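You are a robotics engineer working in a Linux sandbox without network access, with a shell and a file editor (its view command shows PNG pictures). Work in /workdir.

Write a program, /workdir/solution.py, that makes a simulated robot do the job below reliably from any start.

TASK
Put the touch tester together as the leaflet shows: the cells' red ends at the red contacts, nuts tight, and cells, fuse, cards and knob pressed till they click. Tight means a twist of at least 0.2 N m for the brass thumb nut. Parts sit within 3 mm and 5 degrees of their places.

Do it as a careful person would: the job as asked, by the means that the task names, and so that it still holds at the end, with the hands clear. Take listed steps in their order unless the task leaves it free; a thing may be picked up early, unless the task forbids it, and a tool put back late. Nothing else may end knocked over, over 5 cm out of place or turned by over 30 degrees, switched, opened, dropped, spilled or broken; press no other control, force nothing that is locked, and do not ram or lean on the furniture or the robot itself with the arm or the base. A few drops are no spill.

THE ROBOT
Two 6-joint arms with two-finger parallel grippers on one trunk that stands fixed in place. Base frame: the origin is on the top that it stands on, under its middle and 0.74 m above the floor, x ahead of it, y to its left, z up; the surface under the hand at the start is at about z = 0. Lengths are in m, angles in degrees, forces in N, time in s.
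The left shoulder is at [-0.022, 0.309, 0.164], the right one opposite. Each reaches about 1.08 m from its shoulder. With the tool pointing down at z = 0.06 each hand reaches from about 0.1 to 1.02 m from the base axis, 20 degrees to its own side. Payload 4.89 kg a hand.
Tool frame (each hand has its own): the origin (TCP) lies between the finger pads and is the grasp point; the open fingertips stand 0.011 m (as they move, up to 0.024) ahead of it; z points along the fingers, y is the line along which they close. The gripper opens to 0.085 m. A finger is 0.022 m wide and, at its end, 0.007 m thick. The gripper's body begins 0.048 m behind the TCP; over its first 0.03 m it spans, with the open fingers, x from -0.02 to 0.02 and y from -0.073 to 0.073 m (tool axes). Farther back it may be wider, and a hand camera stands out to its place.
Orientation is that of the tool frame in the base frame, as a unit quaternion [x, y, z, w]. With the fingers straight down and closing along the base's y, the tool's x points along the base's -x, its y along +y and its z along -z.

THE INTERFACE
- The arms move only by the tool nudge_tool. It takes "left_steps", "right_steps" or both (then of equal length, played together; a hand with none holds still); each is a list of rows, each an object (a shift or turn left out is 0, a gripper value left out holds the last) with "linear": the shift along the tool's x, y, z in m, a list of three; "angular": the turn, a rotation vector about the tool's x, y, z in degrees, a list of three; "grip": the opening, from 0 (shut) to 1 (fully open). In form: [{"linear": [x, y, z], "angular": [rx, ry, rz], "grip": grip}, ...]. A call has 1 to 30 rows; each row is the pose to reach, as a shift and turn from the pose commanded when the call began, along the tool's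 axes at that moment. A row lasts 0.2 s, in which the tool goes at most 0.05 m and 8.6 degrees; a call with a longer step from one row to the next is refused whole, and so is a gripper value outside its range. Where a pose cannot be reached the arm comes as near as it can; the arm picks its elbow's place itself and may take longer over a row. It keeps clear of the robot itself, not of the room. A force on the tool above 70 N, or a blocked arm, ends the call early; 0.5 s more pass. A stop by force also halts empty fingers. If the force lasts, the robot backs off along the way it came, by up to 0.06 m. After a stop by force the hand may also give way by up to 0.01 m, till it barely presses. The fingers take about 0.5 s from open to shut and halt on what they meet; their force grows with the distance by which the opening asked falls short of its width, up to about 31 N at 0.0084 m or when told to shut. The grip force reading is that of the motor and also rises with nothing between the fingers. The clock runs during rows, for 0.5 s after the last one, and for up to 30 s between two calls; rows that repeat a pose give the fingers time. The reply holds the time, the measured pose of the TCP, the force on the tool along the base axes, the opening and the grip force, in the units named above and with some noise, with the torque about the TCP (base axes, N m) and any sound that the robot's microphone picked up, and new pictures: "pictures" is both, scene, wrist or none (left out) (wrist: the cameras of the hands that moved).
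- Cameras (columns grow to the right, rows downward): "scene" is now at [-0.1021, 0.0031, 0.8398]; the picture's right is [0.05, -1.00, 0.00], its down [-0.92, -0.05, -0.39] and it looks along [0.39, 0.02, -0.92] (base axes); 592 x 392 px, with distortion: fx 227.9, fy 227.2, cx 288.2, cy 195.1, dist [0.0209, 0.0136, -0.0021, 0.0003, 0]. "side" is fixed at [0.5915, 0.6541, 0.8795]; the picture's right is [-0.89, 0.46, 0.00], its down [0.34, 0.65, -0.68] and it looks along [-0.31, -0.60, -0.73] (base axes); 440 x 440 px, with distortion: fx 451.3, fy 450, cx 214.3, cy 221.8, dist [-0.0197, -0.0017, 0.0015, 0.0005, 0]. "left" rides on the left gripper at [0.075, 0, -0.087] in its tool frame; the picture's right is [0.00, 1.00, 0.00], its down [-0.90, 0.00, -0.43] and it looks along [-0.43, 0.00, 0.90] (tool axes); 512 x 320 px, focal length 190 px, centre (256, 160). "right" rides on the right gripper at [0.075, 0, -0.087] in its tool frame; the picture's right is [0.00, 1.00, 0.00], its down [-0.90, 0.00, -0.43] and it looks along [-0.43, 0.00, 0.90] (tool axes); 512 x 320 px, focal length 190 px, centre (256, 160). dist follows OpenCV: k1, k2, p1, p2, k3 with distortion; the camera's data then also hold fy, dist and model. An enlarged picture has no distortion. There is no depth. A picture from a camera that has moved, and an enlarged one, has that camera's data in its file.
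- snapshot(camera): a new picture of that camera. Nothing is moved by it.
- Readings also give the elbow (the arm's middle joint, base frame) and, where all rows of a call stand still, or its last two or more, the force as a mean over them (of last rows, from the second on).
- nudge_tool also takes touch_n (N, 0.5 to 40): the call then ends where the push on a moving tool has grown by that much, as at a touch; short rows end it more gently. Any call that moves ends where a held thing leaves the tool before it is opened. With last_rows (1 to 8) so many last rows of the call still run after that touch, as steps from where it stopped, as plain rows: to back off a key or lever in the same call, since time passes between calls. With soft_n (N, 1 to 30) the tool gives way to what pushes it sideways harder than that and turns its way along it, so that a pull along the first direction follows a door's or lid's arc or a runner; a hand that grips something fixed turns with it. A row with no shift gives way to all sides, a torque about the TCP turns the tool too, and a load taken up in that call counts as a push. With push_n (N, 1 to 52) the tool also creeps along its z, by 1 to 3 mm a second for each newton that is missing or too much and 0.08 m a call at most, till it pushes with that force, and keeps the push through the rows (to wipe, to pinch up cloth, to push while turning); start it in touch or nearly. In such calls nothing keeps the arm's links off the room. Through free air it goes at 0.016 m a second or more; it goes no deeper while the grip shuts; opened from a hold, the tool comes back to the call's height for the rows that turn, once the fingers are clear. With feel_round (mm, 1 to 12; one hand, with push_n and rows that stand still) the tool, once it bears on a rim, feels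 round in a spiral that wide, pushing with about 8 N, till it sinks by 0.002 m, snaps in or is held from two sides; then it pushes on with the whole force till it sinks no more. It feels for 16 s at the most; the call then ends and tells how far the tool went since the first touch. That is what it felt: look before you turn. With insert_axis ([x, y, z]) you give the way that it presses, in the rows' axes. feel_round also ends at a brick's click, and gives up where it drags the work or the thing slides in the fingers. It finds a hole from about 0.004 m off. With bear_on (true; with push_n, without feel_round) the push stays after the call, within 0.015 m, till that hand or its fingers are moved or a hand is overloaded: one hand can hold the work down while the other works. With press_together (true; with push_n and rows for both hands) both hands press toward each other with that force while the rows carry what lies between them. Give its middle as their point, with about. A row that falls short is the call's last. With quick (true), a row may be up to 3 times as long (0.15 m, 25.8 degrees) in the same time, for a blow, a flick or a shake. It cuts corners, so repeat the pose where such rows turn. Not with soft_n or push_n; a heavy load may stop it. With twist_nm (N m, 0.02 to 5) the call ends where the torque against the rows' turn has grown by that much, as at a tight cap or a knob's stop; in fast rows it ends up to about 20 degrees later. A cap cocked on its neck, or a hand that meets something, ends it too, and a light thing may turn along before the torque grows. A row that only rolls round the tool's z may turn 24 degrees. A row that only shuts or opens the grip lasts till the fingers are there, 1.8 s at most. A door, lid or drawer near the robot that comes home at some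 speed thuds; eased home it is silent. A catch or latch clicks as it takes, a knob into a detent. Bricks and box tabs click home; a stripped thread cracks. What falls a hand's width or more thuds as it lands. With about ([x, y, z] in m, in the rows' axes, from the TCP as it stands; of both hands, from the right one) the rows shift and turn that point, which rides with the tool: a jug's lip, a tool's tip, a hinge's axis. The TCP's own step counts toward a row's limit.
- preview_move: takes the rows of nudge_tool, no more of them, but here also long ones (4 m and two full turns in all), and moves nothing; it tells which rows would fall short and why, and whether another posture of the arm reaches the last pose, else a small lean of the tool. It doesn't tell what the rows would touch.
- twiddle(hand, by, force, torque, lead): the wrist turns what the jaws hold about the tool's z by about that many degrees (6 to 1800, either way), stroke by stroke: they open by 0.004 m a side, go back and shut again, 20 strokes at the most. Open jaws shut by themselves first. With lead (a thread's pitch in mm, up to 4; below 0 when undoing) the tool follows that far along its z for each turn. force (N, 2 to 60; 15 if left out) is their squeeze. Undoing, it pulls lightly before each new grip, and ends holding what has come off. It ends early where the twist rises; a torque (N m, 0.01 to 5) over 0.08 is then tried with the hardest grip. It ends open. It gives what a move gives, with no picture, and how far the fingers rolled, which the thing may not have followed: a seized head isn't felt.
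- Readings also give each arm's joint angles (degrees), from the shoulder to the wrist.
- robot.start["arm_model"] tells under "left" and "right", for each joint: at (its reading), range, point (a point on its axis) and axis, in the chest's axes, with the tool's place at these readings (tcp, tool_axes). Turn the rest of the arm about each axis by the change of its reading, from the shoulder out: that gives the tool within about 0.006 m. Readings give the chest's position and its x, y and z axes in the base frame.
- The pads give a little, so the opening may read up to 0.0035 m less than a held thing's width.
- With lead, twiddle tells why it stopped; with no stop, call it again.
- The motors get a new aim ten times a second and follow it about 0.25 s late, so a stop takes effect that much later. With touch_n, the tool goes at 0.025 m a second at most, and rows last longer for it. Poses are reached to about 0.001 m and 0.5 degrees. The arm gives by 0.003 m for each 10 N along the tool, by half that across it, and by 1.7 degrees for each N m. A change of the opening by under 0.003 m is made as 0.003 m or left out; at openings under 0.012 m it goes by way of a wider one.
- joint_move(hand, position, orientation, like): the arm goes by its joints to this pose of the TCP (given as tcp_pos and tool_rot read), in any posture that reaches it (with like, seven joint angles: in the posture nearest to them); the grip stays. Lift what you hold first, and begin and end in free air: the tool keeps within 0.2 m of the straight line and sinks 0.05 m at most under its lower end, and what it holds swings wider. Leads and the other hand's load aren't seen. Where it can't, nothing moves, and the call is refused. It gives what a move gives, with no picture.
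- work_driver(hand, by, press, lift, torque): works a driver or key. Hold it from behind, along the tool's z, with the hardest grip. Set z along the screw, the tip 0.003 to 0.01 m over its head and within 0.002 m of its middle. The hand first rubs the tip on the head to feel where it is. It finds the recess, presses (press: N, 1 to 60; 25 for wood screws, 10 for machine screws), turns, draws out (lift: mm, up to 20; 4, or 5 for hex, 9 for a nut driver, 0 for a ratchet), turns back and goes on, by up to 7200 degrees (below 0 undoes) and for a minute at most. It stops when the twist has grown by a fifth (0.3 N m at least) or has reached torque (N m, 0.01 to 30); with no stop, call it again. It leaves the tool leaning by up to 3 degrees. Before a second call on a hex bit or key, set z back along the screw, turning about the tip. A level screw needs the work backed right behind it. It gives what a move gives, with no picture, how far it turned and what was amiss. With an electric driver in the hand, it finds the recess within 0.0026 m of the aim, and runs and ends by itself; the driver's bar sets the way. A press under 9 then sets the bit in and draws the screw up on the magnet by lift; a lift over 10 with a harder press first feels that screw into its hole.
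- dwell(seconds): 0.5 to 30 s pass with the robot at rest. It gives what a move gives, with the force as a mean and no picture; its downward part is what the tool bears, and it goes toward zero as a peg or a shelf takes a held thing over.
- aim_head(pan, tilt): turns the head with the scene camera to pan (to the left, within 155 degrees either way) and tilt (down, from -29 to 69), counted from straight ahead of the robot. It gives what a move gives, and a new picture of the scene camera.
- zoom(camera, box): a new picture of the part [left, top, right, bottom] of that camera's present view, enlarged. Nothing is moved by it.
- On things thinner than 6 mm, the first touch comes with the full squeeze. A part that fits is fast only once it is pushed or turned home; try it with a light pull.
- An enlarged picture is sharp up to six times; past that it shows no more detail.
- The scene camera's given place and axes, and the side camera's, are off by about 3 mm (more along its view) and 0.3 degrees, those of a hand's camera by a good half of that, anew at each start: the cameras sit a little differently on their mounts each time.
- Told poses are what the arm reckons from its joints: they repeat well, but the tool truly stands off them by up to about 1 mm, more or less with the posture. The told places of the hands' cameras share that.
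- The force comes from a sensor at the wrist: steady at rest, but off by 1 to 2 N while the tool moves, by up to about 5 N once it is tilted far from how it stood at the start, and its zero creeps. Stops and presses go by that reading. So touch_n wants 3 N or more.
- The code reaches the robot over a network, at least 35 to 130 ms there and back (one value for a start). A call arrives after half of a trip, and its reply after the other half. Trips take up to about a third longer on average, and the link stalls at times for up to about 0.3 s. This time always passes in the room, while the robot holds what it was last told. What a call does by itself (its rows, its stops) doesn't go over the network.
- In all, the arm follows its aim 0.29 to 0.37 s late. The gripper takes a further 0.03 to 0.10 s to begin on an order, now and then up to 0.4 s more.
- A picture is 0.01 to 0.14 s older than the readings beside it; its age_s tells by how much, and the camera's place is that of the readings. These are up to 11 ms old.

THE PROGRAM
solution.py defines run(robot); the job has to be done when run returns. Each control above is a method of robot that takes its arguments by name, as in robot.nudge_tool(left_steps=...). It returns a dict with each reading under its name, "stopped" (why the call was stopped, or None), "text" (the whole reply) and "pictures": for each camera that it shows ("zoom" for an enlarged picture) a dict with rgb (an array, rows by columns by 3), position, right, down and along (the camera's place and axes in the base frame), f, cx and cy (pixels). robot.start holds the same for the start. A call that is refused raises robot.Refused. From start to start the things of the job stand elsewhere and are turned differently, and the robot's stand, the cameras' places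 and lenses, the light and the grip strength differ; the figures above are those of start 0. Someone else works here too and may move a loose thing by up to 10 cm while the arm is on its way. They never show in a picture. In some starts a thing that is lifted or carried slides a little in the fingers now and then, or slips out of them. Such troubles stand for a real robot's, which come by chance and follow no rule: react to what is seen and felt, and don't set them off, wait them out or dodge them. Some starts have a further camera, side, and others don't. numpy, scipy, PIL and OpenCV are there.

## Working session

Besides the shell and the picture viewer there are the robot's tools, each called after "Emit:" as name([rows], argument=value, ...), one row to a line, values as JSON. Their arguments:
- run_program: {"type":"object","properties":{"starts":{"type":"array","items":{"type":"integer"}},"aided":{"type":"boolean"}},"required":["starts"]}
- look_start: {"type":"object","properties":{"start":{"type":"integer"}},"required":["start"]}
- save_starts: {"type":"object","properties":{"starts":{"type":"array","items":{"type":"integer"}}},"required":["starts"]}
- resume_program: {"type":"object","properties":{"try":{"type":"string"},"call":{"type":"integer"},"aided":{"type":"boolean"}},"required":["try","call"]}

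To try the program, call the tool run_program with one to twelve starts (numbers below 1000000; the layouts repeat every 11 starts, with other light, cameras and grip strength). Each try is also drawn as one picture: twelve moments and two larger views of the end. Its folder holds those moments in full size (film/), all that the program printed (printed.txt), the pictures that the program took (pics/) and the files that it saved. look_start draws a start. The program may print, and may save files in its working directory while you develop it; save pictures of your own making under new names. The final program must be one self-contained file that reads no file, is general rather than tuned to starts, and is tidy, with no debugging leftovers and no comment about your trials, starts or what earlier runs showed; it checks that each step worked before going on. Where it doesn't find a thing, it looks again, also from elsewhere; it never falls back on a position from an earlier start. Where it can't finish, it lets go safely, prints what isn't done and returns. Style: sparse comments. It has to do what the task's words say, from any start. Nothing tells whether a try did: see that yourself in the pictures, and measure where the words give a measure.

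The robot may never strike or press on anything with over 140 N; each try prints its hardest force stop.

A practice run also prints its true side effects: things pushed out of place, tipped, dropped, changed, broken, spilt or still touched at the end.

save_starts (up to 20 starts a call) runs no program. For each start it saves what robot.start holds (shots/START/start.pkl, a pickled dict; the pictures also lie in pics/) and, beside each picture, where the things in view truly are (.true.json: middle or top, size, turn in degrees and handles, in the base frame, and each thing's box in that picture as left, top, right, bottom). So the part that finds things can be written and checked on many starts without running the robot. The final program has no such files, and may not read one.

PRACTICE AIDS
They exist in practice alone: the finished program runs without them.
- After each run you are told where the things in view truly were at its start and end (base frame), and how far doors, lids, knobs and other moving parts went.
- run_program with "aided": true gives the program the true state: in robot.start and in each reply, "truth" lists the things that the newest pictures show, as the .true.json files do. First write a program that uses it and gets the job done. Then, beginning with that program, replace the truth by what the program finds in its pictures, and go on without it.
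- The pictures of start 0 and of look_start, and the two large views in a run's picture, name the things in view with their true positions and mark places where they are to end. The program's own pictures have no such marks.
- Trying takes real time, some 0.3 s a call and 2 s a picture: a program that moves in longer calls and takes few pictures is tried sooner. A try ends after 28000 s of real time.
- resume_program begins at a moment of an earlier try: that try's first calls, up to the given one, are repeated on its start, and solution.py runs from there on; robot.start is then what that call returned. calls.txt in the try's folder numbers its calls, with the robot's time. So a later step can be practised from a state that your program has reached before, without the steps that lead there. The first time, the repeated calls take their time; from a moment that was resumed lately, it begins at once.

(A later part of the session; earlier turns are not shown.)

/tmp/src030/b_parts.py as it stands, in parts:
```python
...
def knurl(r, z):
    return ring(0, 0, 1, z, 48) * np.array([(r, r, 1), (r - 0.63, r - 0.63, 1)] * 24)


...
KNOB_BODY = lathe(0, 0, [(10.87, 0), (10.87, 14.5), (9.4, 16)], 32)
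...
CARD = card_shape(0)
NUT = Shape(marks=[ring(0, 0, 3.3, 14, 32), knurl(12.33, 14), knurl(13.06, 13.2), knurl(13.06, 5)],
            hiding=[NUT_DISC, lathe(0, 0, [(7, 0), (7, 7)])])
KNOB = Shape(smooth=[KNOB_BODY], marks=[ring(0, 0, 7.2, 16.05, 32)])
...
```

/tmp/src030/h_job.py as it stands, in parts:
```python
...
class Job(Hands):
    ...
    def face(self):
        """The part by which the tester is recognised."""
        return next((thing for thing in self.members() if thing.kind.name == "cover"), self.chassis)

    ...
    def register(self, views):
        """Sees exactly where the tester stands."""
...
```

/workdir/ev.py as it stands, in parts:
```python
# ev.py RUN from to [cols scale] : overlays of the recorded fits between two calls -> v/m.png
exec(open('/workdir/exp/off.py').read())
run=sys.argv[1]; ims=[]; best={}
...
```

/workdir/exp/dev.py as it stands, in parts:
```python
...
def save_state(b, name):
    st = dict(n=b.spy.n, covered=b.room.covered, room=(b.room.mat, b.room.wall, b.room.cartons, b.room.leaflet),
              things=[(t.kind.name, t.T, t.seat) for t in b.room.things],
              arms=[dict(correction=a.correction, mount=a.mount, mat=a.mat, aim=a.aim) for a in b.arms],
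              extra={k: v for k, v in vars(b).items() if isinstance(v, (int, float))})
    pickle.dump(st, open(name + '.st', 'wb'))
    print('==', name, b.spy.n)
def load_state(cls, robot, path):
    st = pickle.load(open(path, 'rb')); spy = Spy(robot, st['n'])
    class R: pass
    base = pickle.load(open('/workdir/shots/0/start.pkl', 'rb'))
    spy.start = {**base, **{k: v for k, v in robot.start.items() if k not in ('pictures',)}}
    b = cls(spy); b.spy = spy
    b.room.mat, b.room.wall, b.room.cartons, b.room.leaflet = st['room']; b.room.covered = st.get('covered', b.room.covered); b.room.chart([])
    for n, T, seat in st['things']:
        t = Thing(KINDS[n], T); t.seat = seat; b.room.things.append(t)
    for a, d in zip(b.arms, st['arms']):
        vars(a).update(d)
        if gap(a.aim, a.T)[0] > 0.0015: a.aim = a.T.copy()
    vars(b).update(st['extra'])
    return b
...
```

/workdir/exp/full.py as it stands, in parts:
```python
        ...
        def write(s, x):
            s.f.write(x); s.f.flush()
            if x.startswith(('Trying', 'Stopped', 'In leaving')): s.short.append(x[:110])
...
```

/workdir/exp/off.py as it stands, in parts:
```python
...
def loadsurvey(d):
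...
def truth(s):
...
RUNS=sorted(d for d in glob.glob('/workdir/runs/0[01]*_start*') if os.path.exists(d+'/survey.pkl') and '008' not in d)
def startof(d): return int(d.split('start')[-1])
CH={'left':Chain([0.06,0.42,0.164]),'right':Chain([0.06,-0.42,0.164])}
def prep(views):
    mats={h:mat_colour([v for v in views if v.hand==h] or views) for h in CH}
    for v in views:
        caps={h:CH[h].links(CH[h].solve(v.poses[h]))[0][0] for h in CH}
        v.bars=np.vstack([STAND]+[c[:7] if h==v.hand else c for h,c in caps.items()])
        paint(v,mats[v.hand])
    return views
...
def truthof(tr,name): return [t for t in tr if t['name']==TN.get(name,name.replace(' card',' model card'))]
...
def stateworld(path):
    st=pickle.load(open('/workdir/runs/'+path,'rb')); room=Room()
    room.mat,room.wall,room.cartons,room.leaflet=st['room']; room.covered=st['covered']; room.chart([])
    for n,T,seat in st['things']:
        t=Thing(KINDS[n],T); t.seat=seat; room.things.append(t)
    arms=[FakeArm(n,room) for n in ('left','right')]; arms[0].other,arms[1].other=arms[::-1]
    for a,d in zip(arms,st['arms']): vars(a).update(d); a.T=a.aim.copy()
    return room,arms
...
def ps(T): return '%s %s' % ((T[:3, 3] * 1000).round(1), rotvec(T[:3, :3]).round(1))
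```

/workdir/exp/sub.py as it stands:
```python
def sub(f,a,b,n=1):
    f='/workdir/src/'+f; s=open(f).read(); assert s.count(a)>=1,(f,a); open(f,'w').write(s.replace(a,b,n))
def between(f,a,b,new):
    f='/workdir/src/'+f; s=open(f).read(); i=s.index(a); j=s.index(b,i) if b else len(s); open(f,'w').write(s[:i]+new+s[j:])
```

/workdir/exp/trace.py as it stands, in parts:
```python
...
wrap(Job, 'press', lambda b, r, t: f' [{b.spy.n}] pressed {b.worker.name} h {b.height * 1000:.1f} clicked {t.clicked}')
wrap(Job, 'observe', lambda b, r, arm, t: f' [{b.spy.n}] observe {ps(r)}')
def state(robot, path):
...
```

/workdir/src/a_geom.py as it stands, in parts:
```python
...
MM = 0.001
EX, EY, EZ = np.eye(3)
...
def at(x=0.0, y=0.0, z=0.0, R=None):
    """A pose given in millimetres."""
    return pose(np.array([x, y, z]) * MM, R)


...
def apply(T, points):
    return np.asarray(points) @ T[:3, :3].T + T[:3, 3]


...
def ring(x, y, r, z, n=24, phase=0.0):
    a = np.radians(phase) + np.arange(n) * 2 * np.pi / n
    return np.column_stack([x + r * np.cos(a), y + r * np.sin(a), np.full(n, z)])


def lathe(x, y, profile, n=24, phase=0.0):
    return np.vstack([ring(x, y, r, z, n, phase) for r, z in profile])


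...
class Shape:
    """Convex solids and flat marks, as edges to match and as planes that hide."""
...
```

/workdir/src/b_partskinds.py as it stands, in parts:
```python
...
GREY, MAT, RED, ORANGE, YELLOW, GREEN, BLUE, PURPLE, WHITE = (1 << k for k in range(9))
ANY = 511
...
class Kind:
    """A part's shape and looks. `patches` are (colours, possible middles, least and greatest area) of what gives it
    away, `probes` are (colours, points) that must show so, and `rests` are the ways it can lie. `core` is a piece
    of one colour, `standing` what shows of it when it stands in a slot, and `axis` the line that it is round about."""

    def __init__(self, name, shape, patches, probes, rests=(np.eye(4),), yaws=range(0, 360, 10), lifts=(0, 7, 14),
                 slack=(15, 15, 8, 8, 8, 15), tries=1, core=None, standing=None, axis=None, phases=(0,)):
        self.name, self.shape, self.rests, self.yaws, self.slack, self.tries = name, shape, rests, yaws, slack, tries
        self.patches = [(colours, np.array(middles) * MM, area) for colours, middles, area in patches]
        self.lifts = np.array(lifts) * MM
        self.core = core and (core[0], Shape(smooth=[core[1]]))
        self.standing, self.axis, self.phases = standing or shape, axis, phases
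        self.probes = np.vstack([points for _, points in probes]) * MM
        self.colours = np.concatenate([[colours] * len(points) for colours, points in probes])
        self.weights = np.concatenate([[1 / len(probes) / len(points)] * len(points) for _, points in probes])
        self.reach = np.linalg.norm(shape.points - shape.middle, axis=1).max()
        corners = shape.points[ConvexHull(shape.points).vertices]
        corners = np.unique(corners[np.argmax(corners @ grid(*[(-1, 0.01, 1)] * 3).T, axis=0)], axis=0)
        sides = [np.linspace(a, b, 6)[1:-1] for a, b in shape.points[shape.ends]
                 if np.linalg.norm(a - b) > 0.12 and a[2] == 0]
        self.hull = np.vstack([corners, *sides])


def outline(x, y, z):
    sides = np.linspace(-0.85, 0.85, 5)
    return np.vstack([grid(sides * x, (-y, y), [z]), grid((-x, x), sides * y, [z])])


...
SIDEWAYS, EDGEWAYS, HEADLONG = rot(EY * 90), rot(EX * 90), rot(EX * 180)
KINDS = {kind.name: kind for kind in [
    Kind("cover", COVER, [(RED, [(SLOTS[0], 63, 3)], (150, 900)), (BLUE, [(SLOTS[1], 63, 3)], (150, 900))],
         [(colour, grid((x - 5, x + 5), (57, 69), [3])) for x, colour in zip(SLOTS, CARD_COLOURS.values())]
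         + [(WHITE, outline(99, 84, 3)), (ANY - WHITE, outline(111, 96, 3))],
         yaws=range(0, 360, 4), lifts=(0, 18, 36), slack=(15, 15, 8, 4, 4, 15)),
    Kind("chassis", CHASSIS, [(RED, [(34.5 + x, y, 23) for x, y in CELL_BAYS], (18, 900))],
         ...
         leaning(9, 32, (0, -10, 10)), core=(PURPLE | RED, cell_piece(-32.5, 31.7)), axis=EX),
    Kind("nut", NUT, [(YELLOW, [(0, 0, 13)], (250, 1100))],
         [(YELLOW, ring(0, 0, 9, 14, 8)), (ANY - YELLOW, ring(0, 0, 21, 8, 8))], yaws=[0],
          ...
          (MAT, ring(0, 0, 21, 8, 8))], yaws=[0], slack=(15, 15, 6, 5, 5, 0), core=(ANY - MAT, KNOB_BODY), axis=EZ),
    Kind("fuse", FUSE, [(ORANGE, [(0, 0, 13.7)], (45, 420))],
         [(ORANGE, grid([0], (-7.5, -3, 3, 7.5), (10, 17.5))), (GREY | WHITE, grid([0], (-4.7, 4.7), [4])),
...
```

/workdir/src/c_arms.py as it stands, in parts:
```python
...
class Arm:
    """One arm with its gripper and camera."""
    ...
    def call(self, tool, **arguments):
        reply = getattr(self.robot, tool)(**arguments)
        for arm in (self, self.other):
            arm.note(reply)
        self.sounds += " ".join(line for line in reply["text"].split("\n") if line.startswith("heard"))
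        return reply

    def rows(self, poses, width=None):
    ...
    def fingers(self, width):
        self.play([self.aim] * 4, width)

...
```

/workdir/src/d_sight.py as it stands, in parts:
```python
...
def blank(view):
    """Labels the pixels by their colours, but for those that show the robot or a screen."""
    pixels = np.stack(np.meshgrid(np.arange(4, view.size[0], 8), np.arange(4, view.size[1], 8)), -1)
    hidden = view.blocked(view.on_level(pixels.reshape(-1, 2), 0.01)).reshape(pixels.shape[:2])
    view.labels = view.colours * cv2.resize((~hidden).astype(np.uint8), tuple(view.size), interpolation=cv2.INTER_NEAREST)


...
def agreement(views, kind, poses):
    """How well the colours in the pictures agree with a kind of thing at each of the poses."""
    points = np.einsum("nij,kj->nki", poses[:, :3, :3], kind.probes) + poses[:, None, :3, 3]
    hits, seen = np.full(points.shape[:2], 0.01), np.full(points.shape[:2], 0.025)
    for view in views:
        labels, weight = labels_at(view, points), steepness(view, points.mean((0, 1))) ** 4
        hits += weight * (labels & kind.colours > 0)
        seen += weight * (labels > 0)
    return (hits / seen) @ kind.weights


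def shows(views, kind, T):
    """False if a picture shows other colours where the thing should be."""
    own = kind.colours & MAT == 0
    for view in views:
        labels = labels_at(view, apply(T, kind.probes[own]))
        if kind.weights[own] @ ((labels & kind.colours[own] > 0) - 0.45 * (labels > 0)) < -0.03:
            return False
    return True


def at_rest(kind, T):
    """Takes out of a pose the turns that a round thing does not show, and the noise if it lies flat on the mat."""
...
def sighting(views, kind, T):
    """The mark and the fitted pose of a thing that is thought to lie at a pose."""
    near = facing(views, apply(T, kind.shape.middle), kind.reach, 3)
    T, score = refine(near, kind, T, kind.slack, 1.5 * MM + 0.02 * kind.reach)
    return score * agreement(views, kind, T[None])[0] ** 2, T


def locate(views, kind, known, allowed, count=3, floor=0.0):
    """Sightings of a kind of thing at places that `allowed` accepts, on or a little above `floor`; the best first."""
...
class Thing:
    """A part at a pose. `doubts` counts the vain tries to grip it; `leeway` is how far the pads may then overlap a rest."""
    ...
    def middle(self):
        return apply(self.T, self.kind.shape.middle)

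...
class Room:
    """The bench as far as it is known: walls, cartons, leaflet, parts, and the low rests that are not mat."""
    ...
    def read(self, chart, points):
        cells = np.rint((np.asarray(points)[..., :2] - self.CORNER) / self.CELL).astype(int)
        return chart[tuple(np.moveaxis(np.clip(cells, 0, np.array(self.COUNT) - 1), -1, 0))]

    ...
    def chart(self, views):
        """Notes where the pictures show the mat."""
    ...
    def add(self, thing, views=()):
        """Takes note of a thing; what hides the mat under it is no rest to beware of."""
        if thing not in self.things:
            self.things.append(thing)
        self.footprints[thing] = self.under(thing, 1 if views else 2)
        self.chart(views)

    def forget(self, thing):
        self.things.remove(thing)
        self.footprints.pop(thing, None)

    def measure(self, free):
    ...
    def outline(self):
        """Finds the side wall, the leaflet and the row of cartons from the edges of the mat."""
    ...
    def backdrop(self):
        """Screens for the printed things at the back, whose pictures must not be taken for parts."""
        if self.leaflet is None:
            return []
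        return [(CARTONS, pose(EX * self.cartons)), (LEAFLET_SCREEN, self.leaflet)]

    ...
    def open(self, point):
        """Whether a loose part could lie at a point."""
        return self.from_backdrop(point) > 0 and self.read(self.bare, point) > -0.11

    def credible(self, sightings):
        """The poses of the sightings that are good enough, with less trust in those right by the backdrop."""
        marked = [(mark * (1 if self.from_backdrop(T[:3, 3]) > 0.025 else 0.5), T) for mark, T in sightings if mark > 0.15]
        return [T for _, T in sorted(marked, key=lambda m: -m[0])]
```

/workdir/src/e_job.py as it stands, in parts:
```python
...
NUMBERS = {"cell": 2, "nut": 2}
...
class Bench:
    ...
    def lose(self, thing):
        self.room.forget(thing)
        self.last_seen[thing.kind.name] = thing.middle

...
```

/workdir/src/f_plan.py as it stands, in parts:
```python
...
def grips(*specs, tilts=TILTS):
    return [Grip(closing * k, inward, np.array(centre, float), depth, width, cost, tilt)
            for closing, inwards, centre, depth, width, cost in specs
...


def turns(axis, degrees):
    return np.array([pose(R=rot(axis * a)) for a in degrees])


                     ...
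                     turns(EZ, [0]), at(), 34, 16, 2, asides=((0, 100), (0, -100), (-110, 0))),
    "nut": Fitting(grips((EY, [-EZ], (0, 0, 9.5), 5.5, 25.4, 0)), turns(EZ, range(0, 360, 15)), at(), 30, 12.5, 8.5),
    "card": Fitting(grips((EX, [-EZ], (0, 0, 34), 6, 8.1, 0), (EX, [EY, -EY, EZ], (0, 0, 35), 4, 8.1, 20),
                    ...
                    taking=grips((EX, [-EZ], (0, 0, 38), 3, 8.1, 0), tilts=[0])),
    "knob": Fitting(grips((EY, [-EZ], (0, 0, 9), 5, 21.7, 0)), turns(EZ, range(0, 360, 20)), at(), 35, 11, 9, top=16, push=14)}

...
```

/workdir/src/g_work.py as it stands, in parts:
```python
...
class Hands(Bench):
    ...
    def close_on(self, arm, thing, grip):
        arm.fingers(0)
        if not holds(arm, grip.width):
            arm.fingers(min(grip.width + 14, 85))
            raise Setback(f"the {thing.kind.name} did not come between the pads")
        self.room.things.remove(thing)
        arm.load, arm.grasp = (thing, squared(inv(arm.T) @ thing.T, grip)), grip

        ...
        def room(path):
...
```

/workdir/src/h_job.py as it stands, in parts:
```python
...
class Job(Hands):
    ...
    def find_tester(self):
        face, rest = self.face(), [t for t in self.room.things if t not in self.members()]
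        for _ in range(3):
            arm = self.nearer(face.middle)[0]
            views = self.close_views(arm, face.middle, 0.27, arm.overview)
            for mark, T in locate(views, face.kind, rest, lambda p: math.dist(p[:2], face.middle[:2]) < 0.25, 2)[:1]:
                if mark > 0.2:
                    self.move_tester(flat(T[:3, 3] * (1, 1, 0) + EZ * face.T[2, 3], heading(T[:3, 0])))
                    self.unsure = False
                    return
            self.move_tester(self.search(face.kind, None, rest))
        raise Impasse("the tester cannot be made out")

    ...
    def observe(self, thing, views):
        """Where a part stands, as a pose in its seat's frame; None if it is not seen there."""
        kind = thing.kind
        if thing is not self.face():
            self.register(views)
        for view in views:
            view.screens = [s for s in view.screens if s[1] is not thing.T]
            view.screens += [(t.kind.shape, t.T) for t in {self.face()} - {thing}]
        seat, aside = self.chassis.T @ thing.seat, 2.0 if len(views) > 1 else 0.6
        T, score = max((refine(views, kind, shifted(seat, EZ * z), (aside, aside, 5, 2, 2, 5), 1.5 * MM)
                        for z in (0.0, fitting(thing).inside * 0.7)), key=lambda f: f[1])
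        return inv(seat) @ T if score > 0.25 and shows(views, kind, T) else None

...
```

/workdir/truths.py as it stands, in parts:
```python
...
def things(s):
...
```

```bash
cd /workdir && cat > /tmp/p.py <<'E'
exec(open('/workdir/exp/sub.py').read())
sub('d_sight.py','''    def forget(self, thing):
        self.things.remove(thing)
        self.footprints.pop(thing, None)
''','''    def remove(self, thing, lifted=False):
        self.things.remove(thing)
        footprint = self.footprints.pop(thing, False)
        if lifted and apply(thing.T, thing.kind.hull)[:, 2].min() < 1 * MM and np.abs(thing.T[2, :3]).max() > 0.9999:
            self.mat |= footprint
        self.chart([])
''')
sub('e_job.py','self.room.forget(thing)','self.room.remove(thing)')
sub('g_work.py','self.room.things.remove(thing)','self.room.remove(thing, lifted=True)')
sub('h_job.py','''                    self.unsure = False
''','''                    self.room.add(self.chassis, views)
                    self.unsure = False
''')
between('h_job.py','''        if thing is not self.face():
            self.register(views)''','''        seat, aside =''','''        screens = [[s for s in view.screens if s[1] is not thing.T] for view in views]
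        if thing is not self.face():
            self.register(views)
        for view, others in zip(views, screens):
            view.screens = others + [(t.kind.shape, t.T) for t in {self.face()} - {thing}]
''')
sub('d_sight.py','''    return score * agreement(views, kind, T[None])[0] ** 2, T''','''    sunken = apply(T, kind.hull)[:, 2].min() < -3 * MM - 0.02 * kind.reach
    return score * agreement(views, kind, T[None])[0] ** 2 * (0.7 if sunken else 1), T''')
# overturned nuts and knobs
sub('b_parts.py','''NUT = Shape(marks=[ring(0, 0, 3.3, 14, 32), knurl(12.33, 14), knurl(13.06, 13.2), knurl(13.06, 5)],
            hiding''','''NUT = Shape(marks=[ring(0, 0, 3.3, 14, 32), knurl(12.33, 14), knurl(13.06, 13.2), knurl(13.06, 5),
                   *[mark[::-1] for mark in (ring(0, 0, 3.3, 0, 32), ring(0, 0, 7, 0), knurl(13.06, 5), knurl(13.06, 13.2))]],
            hiding''')
between('b_partskinds.py','    Kind("nut"','    Kind("fuse"','''    Kind("nut", NUT, [(YELLOW, [(0, 0, 11)], (200, 1100))],
         [(YELLOW, ring(0, 0, 9.5, 11, 8)), (ANY - YELLOW, ring(0, 0, 21, 8, 8))],
         [at(), at(z=14, R=HEADLONG), at(z=13, R=EDGEWAYS)], range(0, 360, 15), slack=(15, 15, 6, 5, 5, 15), tries=2,
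         core=(YELLOW, lathe(0, 0, [(12.5, 5), (12.5, 14)])), axis=EZ, phases=(0, 5, -5)),
    Kind("knob", KNOB, [(WHITE, [(0, 0, 16)], (60, 330)), (ANY - MAT, [(0, 0, 8)], (300, 1000))],
         [(GREY, ring(0, 0, 9.3, 14, 8)), (GREY, ring(0, 0, 9.3, 8, 8, 22)), (MAT, ring(0, 0, 21, 8, 8))],
         [at(), at(z=16, R=HEADLONG), at(z=10.9, R=EDGEWAYS)], range(0, 360, 15), slack=(15, 15, 6, 5, 5, 15), tries=2,
         core=(ANY - MAT, KNOB_BODY), axis=EZ, cap=(WHITE, ring(0, 0, 3.5, 16, 6))),
''')
sub('b_partskinds.py','axis=None, phases=(0,)):','axis=None, phases=(0,), cap=None):')
sub('b_partskinds.py','''        self.probes = np.vstack(''','''        self.capped = np.array([group is cap for group in probes + [cap] for _ in (group[1] if group else ())])
        probes = probes + [cap] if cap else probes
        self.probes = np.vstack(''')
sub('b_partskinds.py','''`axis` the line that it is round about."""''','''`axis` the line that it is round about.
    `cap` is a probe of its top face, which shows as grey from behind."""''')
sub('b_partskinds.py','''        self.hull = np.vstack([corners, *sides])
''','''        self.hull = np.vstack([corners, *sides])

    def looks(self, view, poses):
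        """The colours that the probes should have in a picture, for each of some poses."""
        behind = ((view.eye - poses[:, :3, 3]) * poses[:, :3, 2]).sum(1) < 0.3 * math.dist(view.eye, poses[0, :3, 3])
        return np.where(behind[:, None] & self.capped, GREY, self.colours)
''')
sub('d_sight.py','hits += weight * (labels & kind.colours > 0)','hits += weight * (labels & kind.looks(view, poses) > 0)')
sub('d_sight.py','(labels & kind.colours[own] > 0)','(labels & kind.looks(view, T[None])[0, own] > 0)')
sub('b_partskinds.py','''         yaws=range(0, 360, 4), lifts=(0, 18, 36), slack=(15, 15, 8, 4, 4, 15)),''','''         yaws=range(0, 360, 4), lifts=(0, 18, 36), slack=(15, 15, 8, 8, 8, 15)),''')
sub('f_plan.py','''turns(EZ, range(0, 360, 15)), at(), 30, 12.5, 8.5),''','''turns(EZ, range(0, 360, 15)), at(), 30, 12.5, 8.5,
                   giving=grips((EY, [EZ], (0, 0, 7.5), 2.5, 25.4, 0)),
                   taking=grips((EX, [-EZ], (0, 0, 10.5), 3, 25.4, 0), tilts=[0])),''')
sub('f_plan.py','''at(), 35, 11, 9, top=16, push=14)}''','''at(), 35, 11, 9, top=16, push=14,
                    giving=grips((EY, [EZ], (0, 0, 4), 2.7, 21.7, 0)),
                    taking=grips((EX, [-EZ], (0, 0, 12), 3, 21.7, 0), tilts=[0]))}''')
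E
python /tmp/p.py
python - <<'E'
import re
s=open('/workdir/exp/dev.py').read()
s=s.replace("covered=b.room.covered, ","").replace("b.room.covered = st.get('covered', b.room.covered); ","").replace("t.seat = seat; b.room.things.append(t)","t.seat = seat; b.room.add(t, [])")
open('/workdir/exp/dev.py','w').write(s)
s=open('/workdir/exp/off.py').read()
s=s.replace(" room.covered=st['covered'];","").replace("t.seat=seat; room.things.append(t)","t.seat=seat; room.add(t)")
open('/workdir/exp/off.py','w').write(s)
s=open('/workdir/exp/trace.py').read()
s=s.replace("lambda b, r, arm, t: f' [{b.spy.n}] observe {ps(r)}'","lambda b, r, t, v: f' [{b.spy.n}] observe {r is not None and ps(r)}'")
open('/workdir/exp/trace.py','w').write(s)
E
cat > exp/drop.py <<'E'

DROPS = dict(rng=None, left=None, done=collections.Counter())
_close = Job.close_on
def close_on(self, arm, thing, grip):
    _close(self, arm, thing, grip); name = thing.kind.name.split()[-1]
    if DROPS['rng'] is None: DROPS['rng'] = np.random.default_rng(int(np.asarray(self.spy.start['pictures']['scene']['rgb']).sum()) + SALT)
    r = DROPS['rng']; DROPS['left'] = None
    if DROPS['done'][name] < 2 and r.random() < CHANCE.get(name, 0): DROPS['left'] = int(r.integers(6, 36)); DROPS['name'] = name
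Job.close_on = close_on
_play = Arm.play
def play(self, poses, width=None, **o):
    if not self.load or DROPS['left'] is None or o or width is not None: return _play(self, poses, width, **o)
    k = DROPS['left']
    if k >= len(poses) or k > 26: DROPS['left'] = max(0, k - len(poses)); return _play(self, poses, width, **o)
    DROPS['left'] = None; DROPS['done'][DROPS['name']] += 1
    part = (list(poses) + [poses[-1]] * 2)[:k + 2]; rows = self.rows(part)
    for row in rows[k:]: row['grip'] = min(1, (self.width + 9) / 85)
    self.call('nudge_tool', **{self.name + '_steps': rows}); self.aim = part[-1].copy()
    print('FORCED DROP', DROPS['name'], (self.T[:3, 3] * 1000).round()); self.fingers(0)
    return 'forced drop'
Arm.play = play
E
cat > exp/q1.py <<'E'
exec(open('/workdir/exp/off.py').read())
# perception regression on the saved surveys
for d in RUNS[int(sys.argv[1])::2]:
    views=prep(loadsurvey(d)); room=Room(); room.feet=[c.base for c in CH.values()]; room.chart(views); room.outline(); t0=time.time()
    for v in views: v.screens+=room.backdrop(); blank(v)
    tr=truth(startof(d)); out=[]
    for kind in KINDS.values():
        for T in room.credible(locate(views,kind,room.things,room.open,5))[:NUMBERS.get(kind.name,1)]:
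            t=Thing(kind,at_rest(kind,T)); room.add(t); c=[np.linalg.norm(t.middle-x['centre']) for x in truthof(tr,kind.name)]
            if not c or min(c)>0.006 or (kind.axis is EZ and T[2,2]<0.9): out.append((kind.name,t.middle.round(3),c and round(min(c),3),T[2,2].round(2)))
    print(d[-8:],len(room.things),round(time.time()-t0),out)
E
(python exp/q1.py 0 & python exp/q1.py 1; wait) 2>&1 | tail -30
```

```text
0_start0 13 13 [('knob', array([0.219, 0.45 , 0.008]), np.float64(0.001), np.float64(-1.0))]
_start10 13 12 [('cell', array([ 0.469, -0.497,  0.015]), np.float64(0.006), np.float64(0.99)), ('nut', array([0.463, 0.21 , 0.007]), np.float64(0.003), np.float64(-1.0))]
0_start2 13 12 []
0_start6 13 12 [('nut', array([0.101, 0.297, 0.011]), np.float64(0.007), np.float64(1.0)), ('knob', array([0.194, 0.452, 0.008]), np.float64(0.003), np.float64(-1.0))]
9_start5 13 13 []
0_start1 13 14 []
_start14 13 14 [('knob', array([0.117, 0.316, 0.008]), np.float64(0.002), np.float64(-1.0))]
0_start4 13 14 []
0_start8 13 14 []
```

```bash
cd /workdir && ls && wc -l src/*.py && cat build.sh
```

```text
build.sh
ev.py
exp
lg.py
mk.sh
mont.py
pic.py
pics
runs
shots
solution.py
src
st.py
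start0
truths.py
v
   316 src/a_geom.py
   147 src/b_parts.py
    89 src/b_partskinds.py
   403 src/c_arms.py
   347 src/d_sight.py
   145 src/e_job.py
   259 src/f_plan.py
   159 src/g_work.py
   316 src/h_job.py
  2181 total
#!/bin/sh
# build.sh [extra files]  -> solution.py
cat src/[a-z]_*.py "$@" > solution.py && python -c "import ast;ast.parse(open('solution.py').read())" && wc -l solution.py
```

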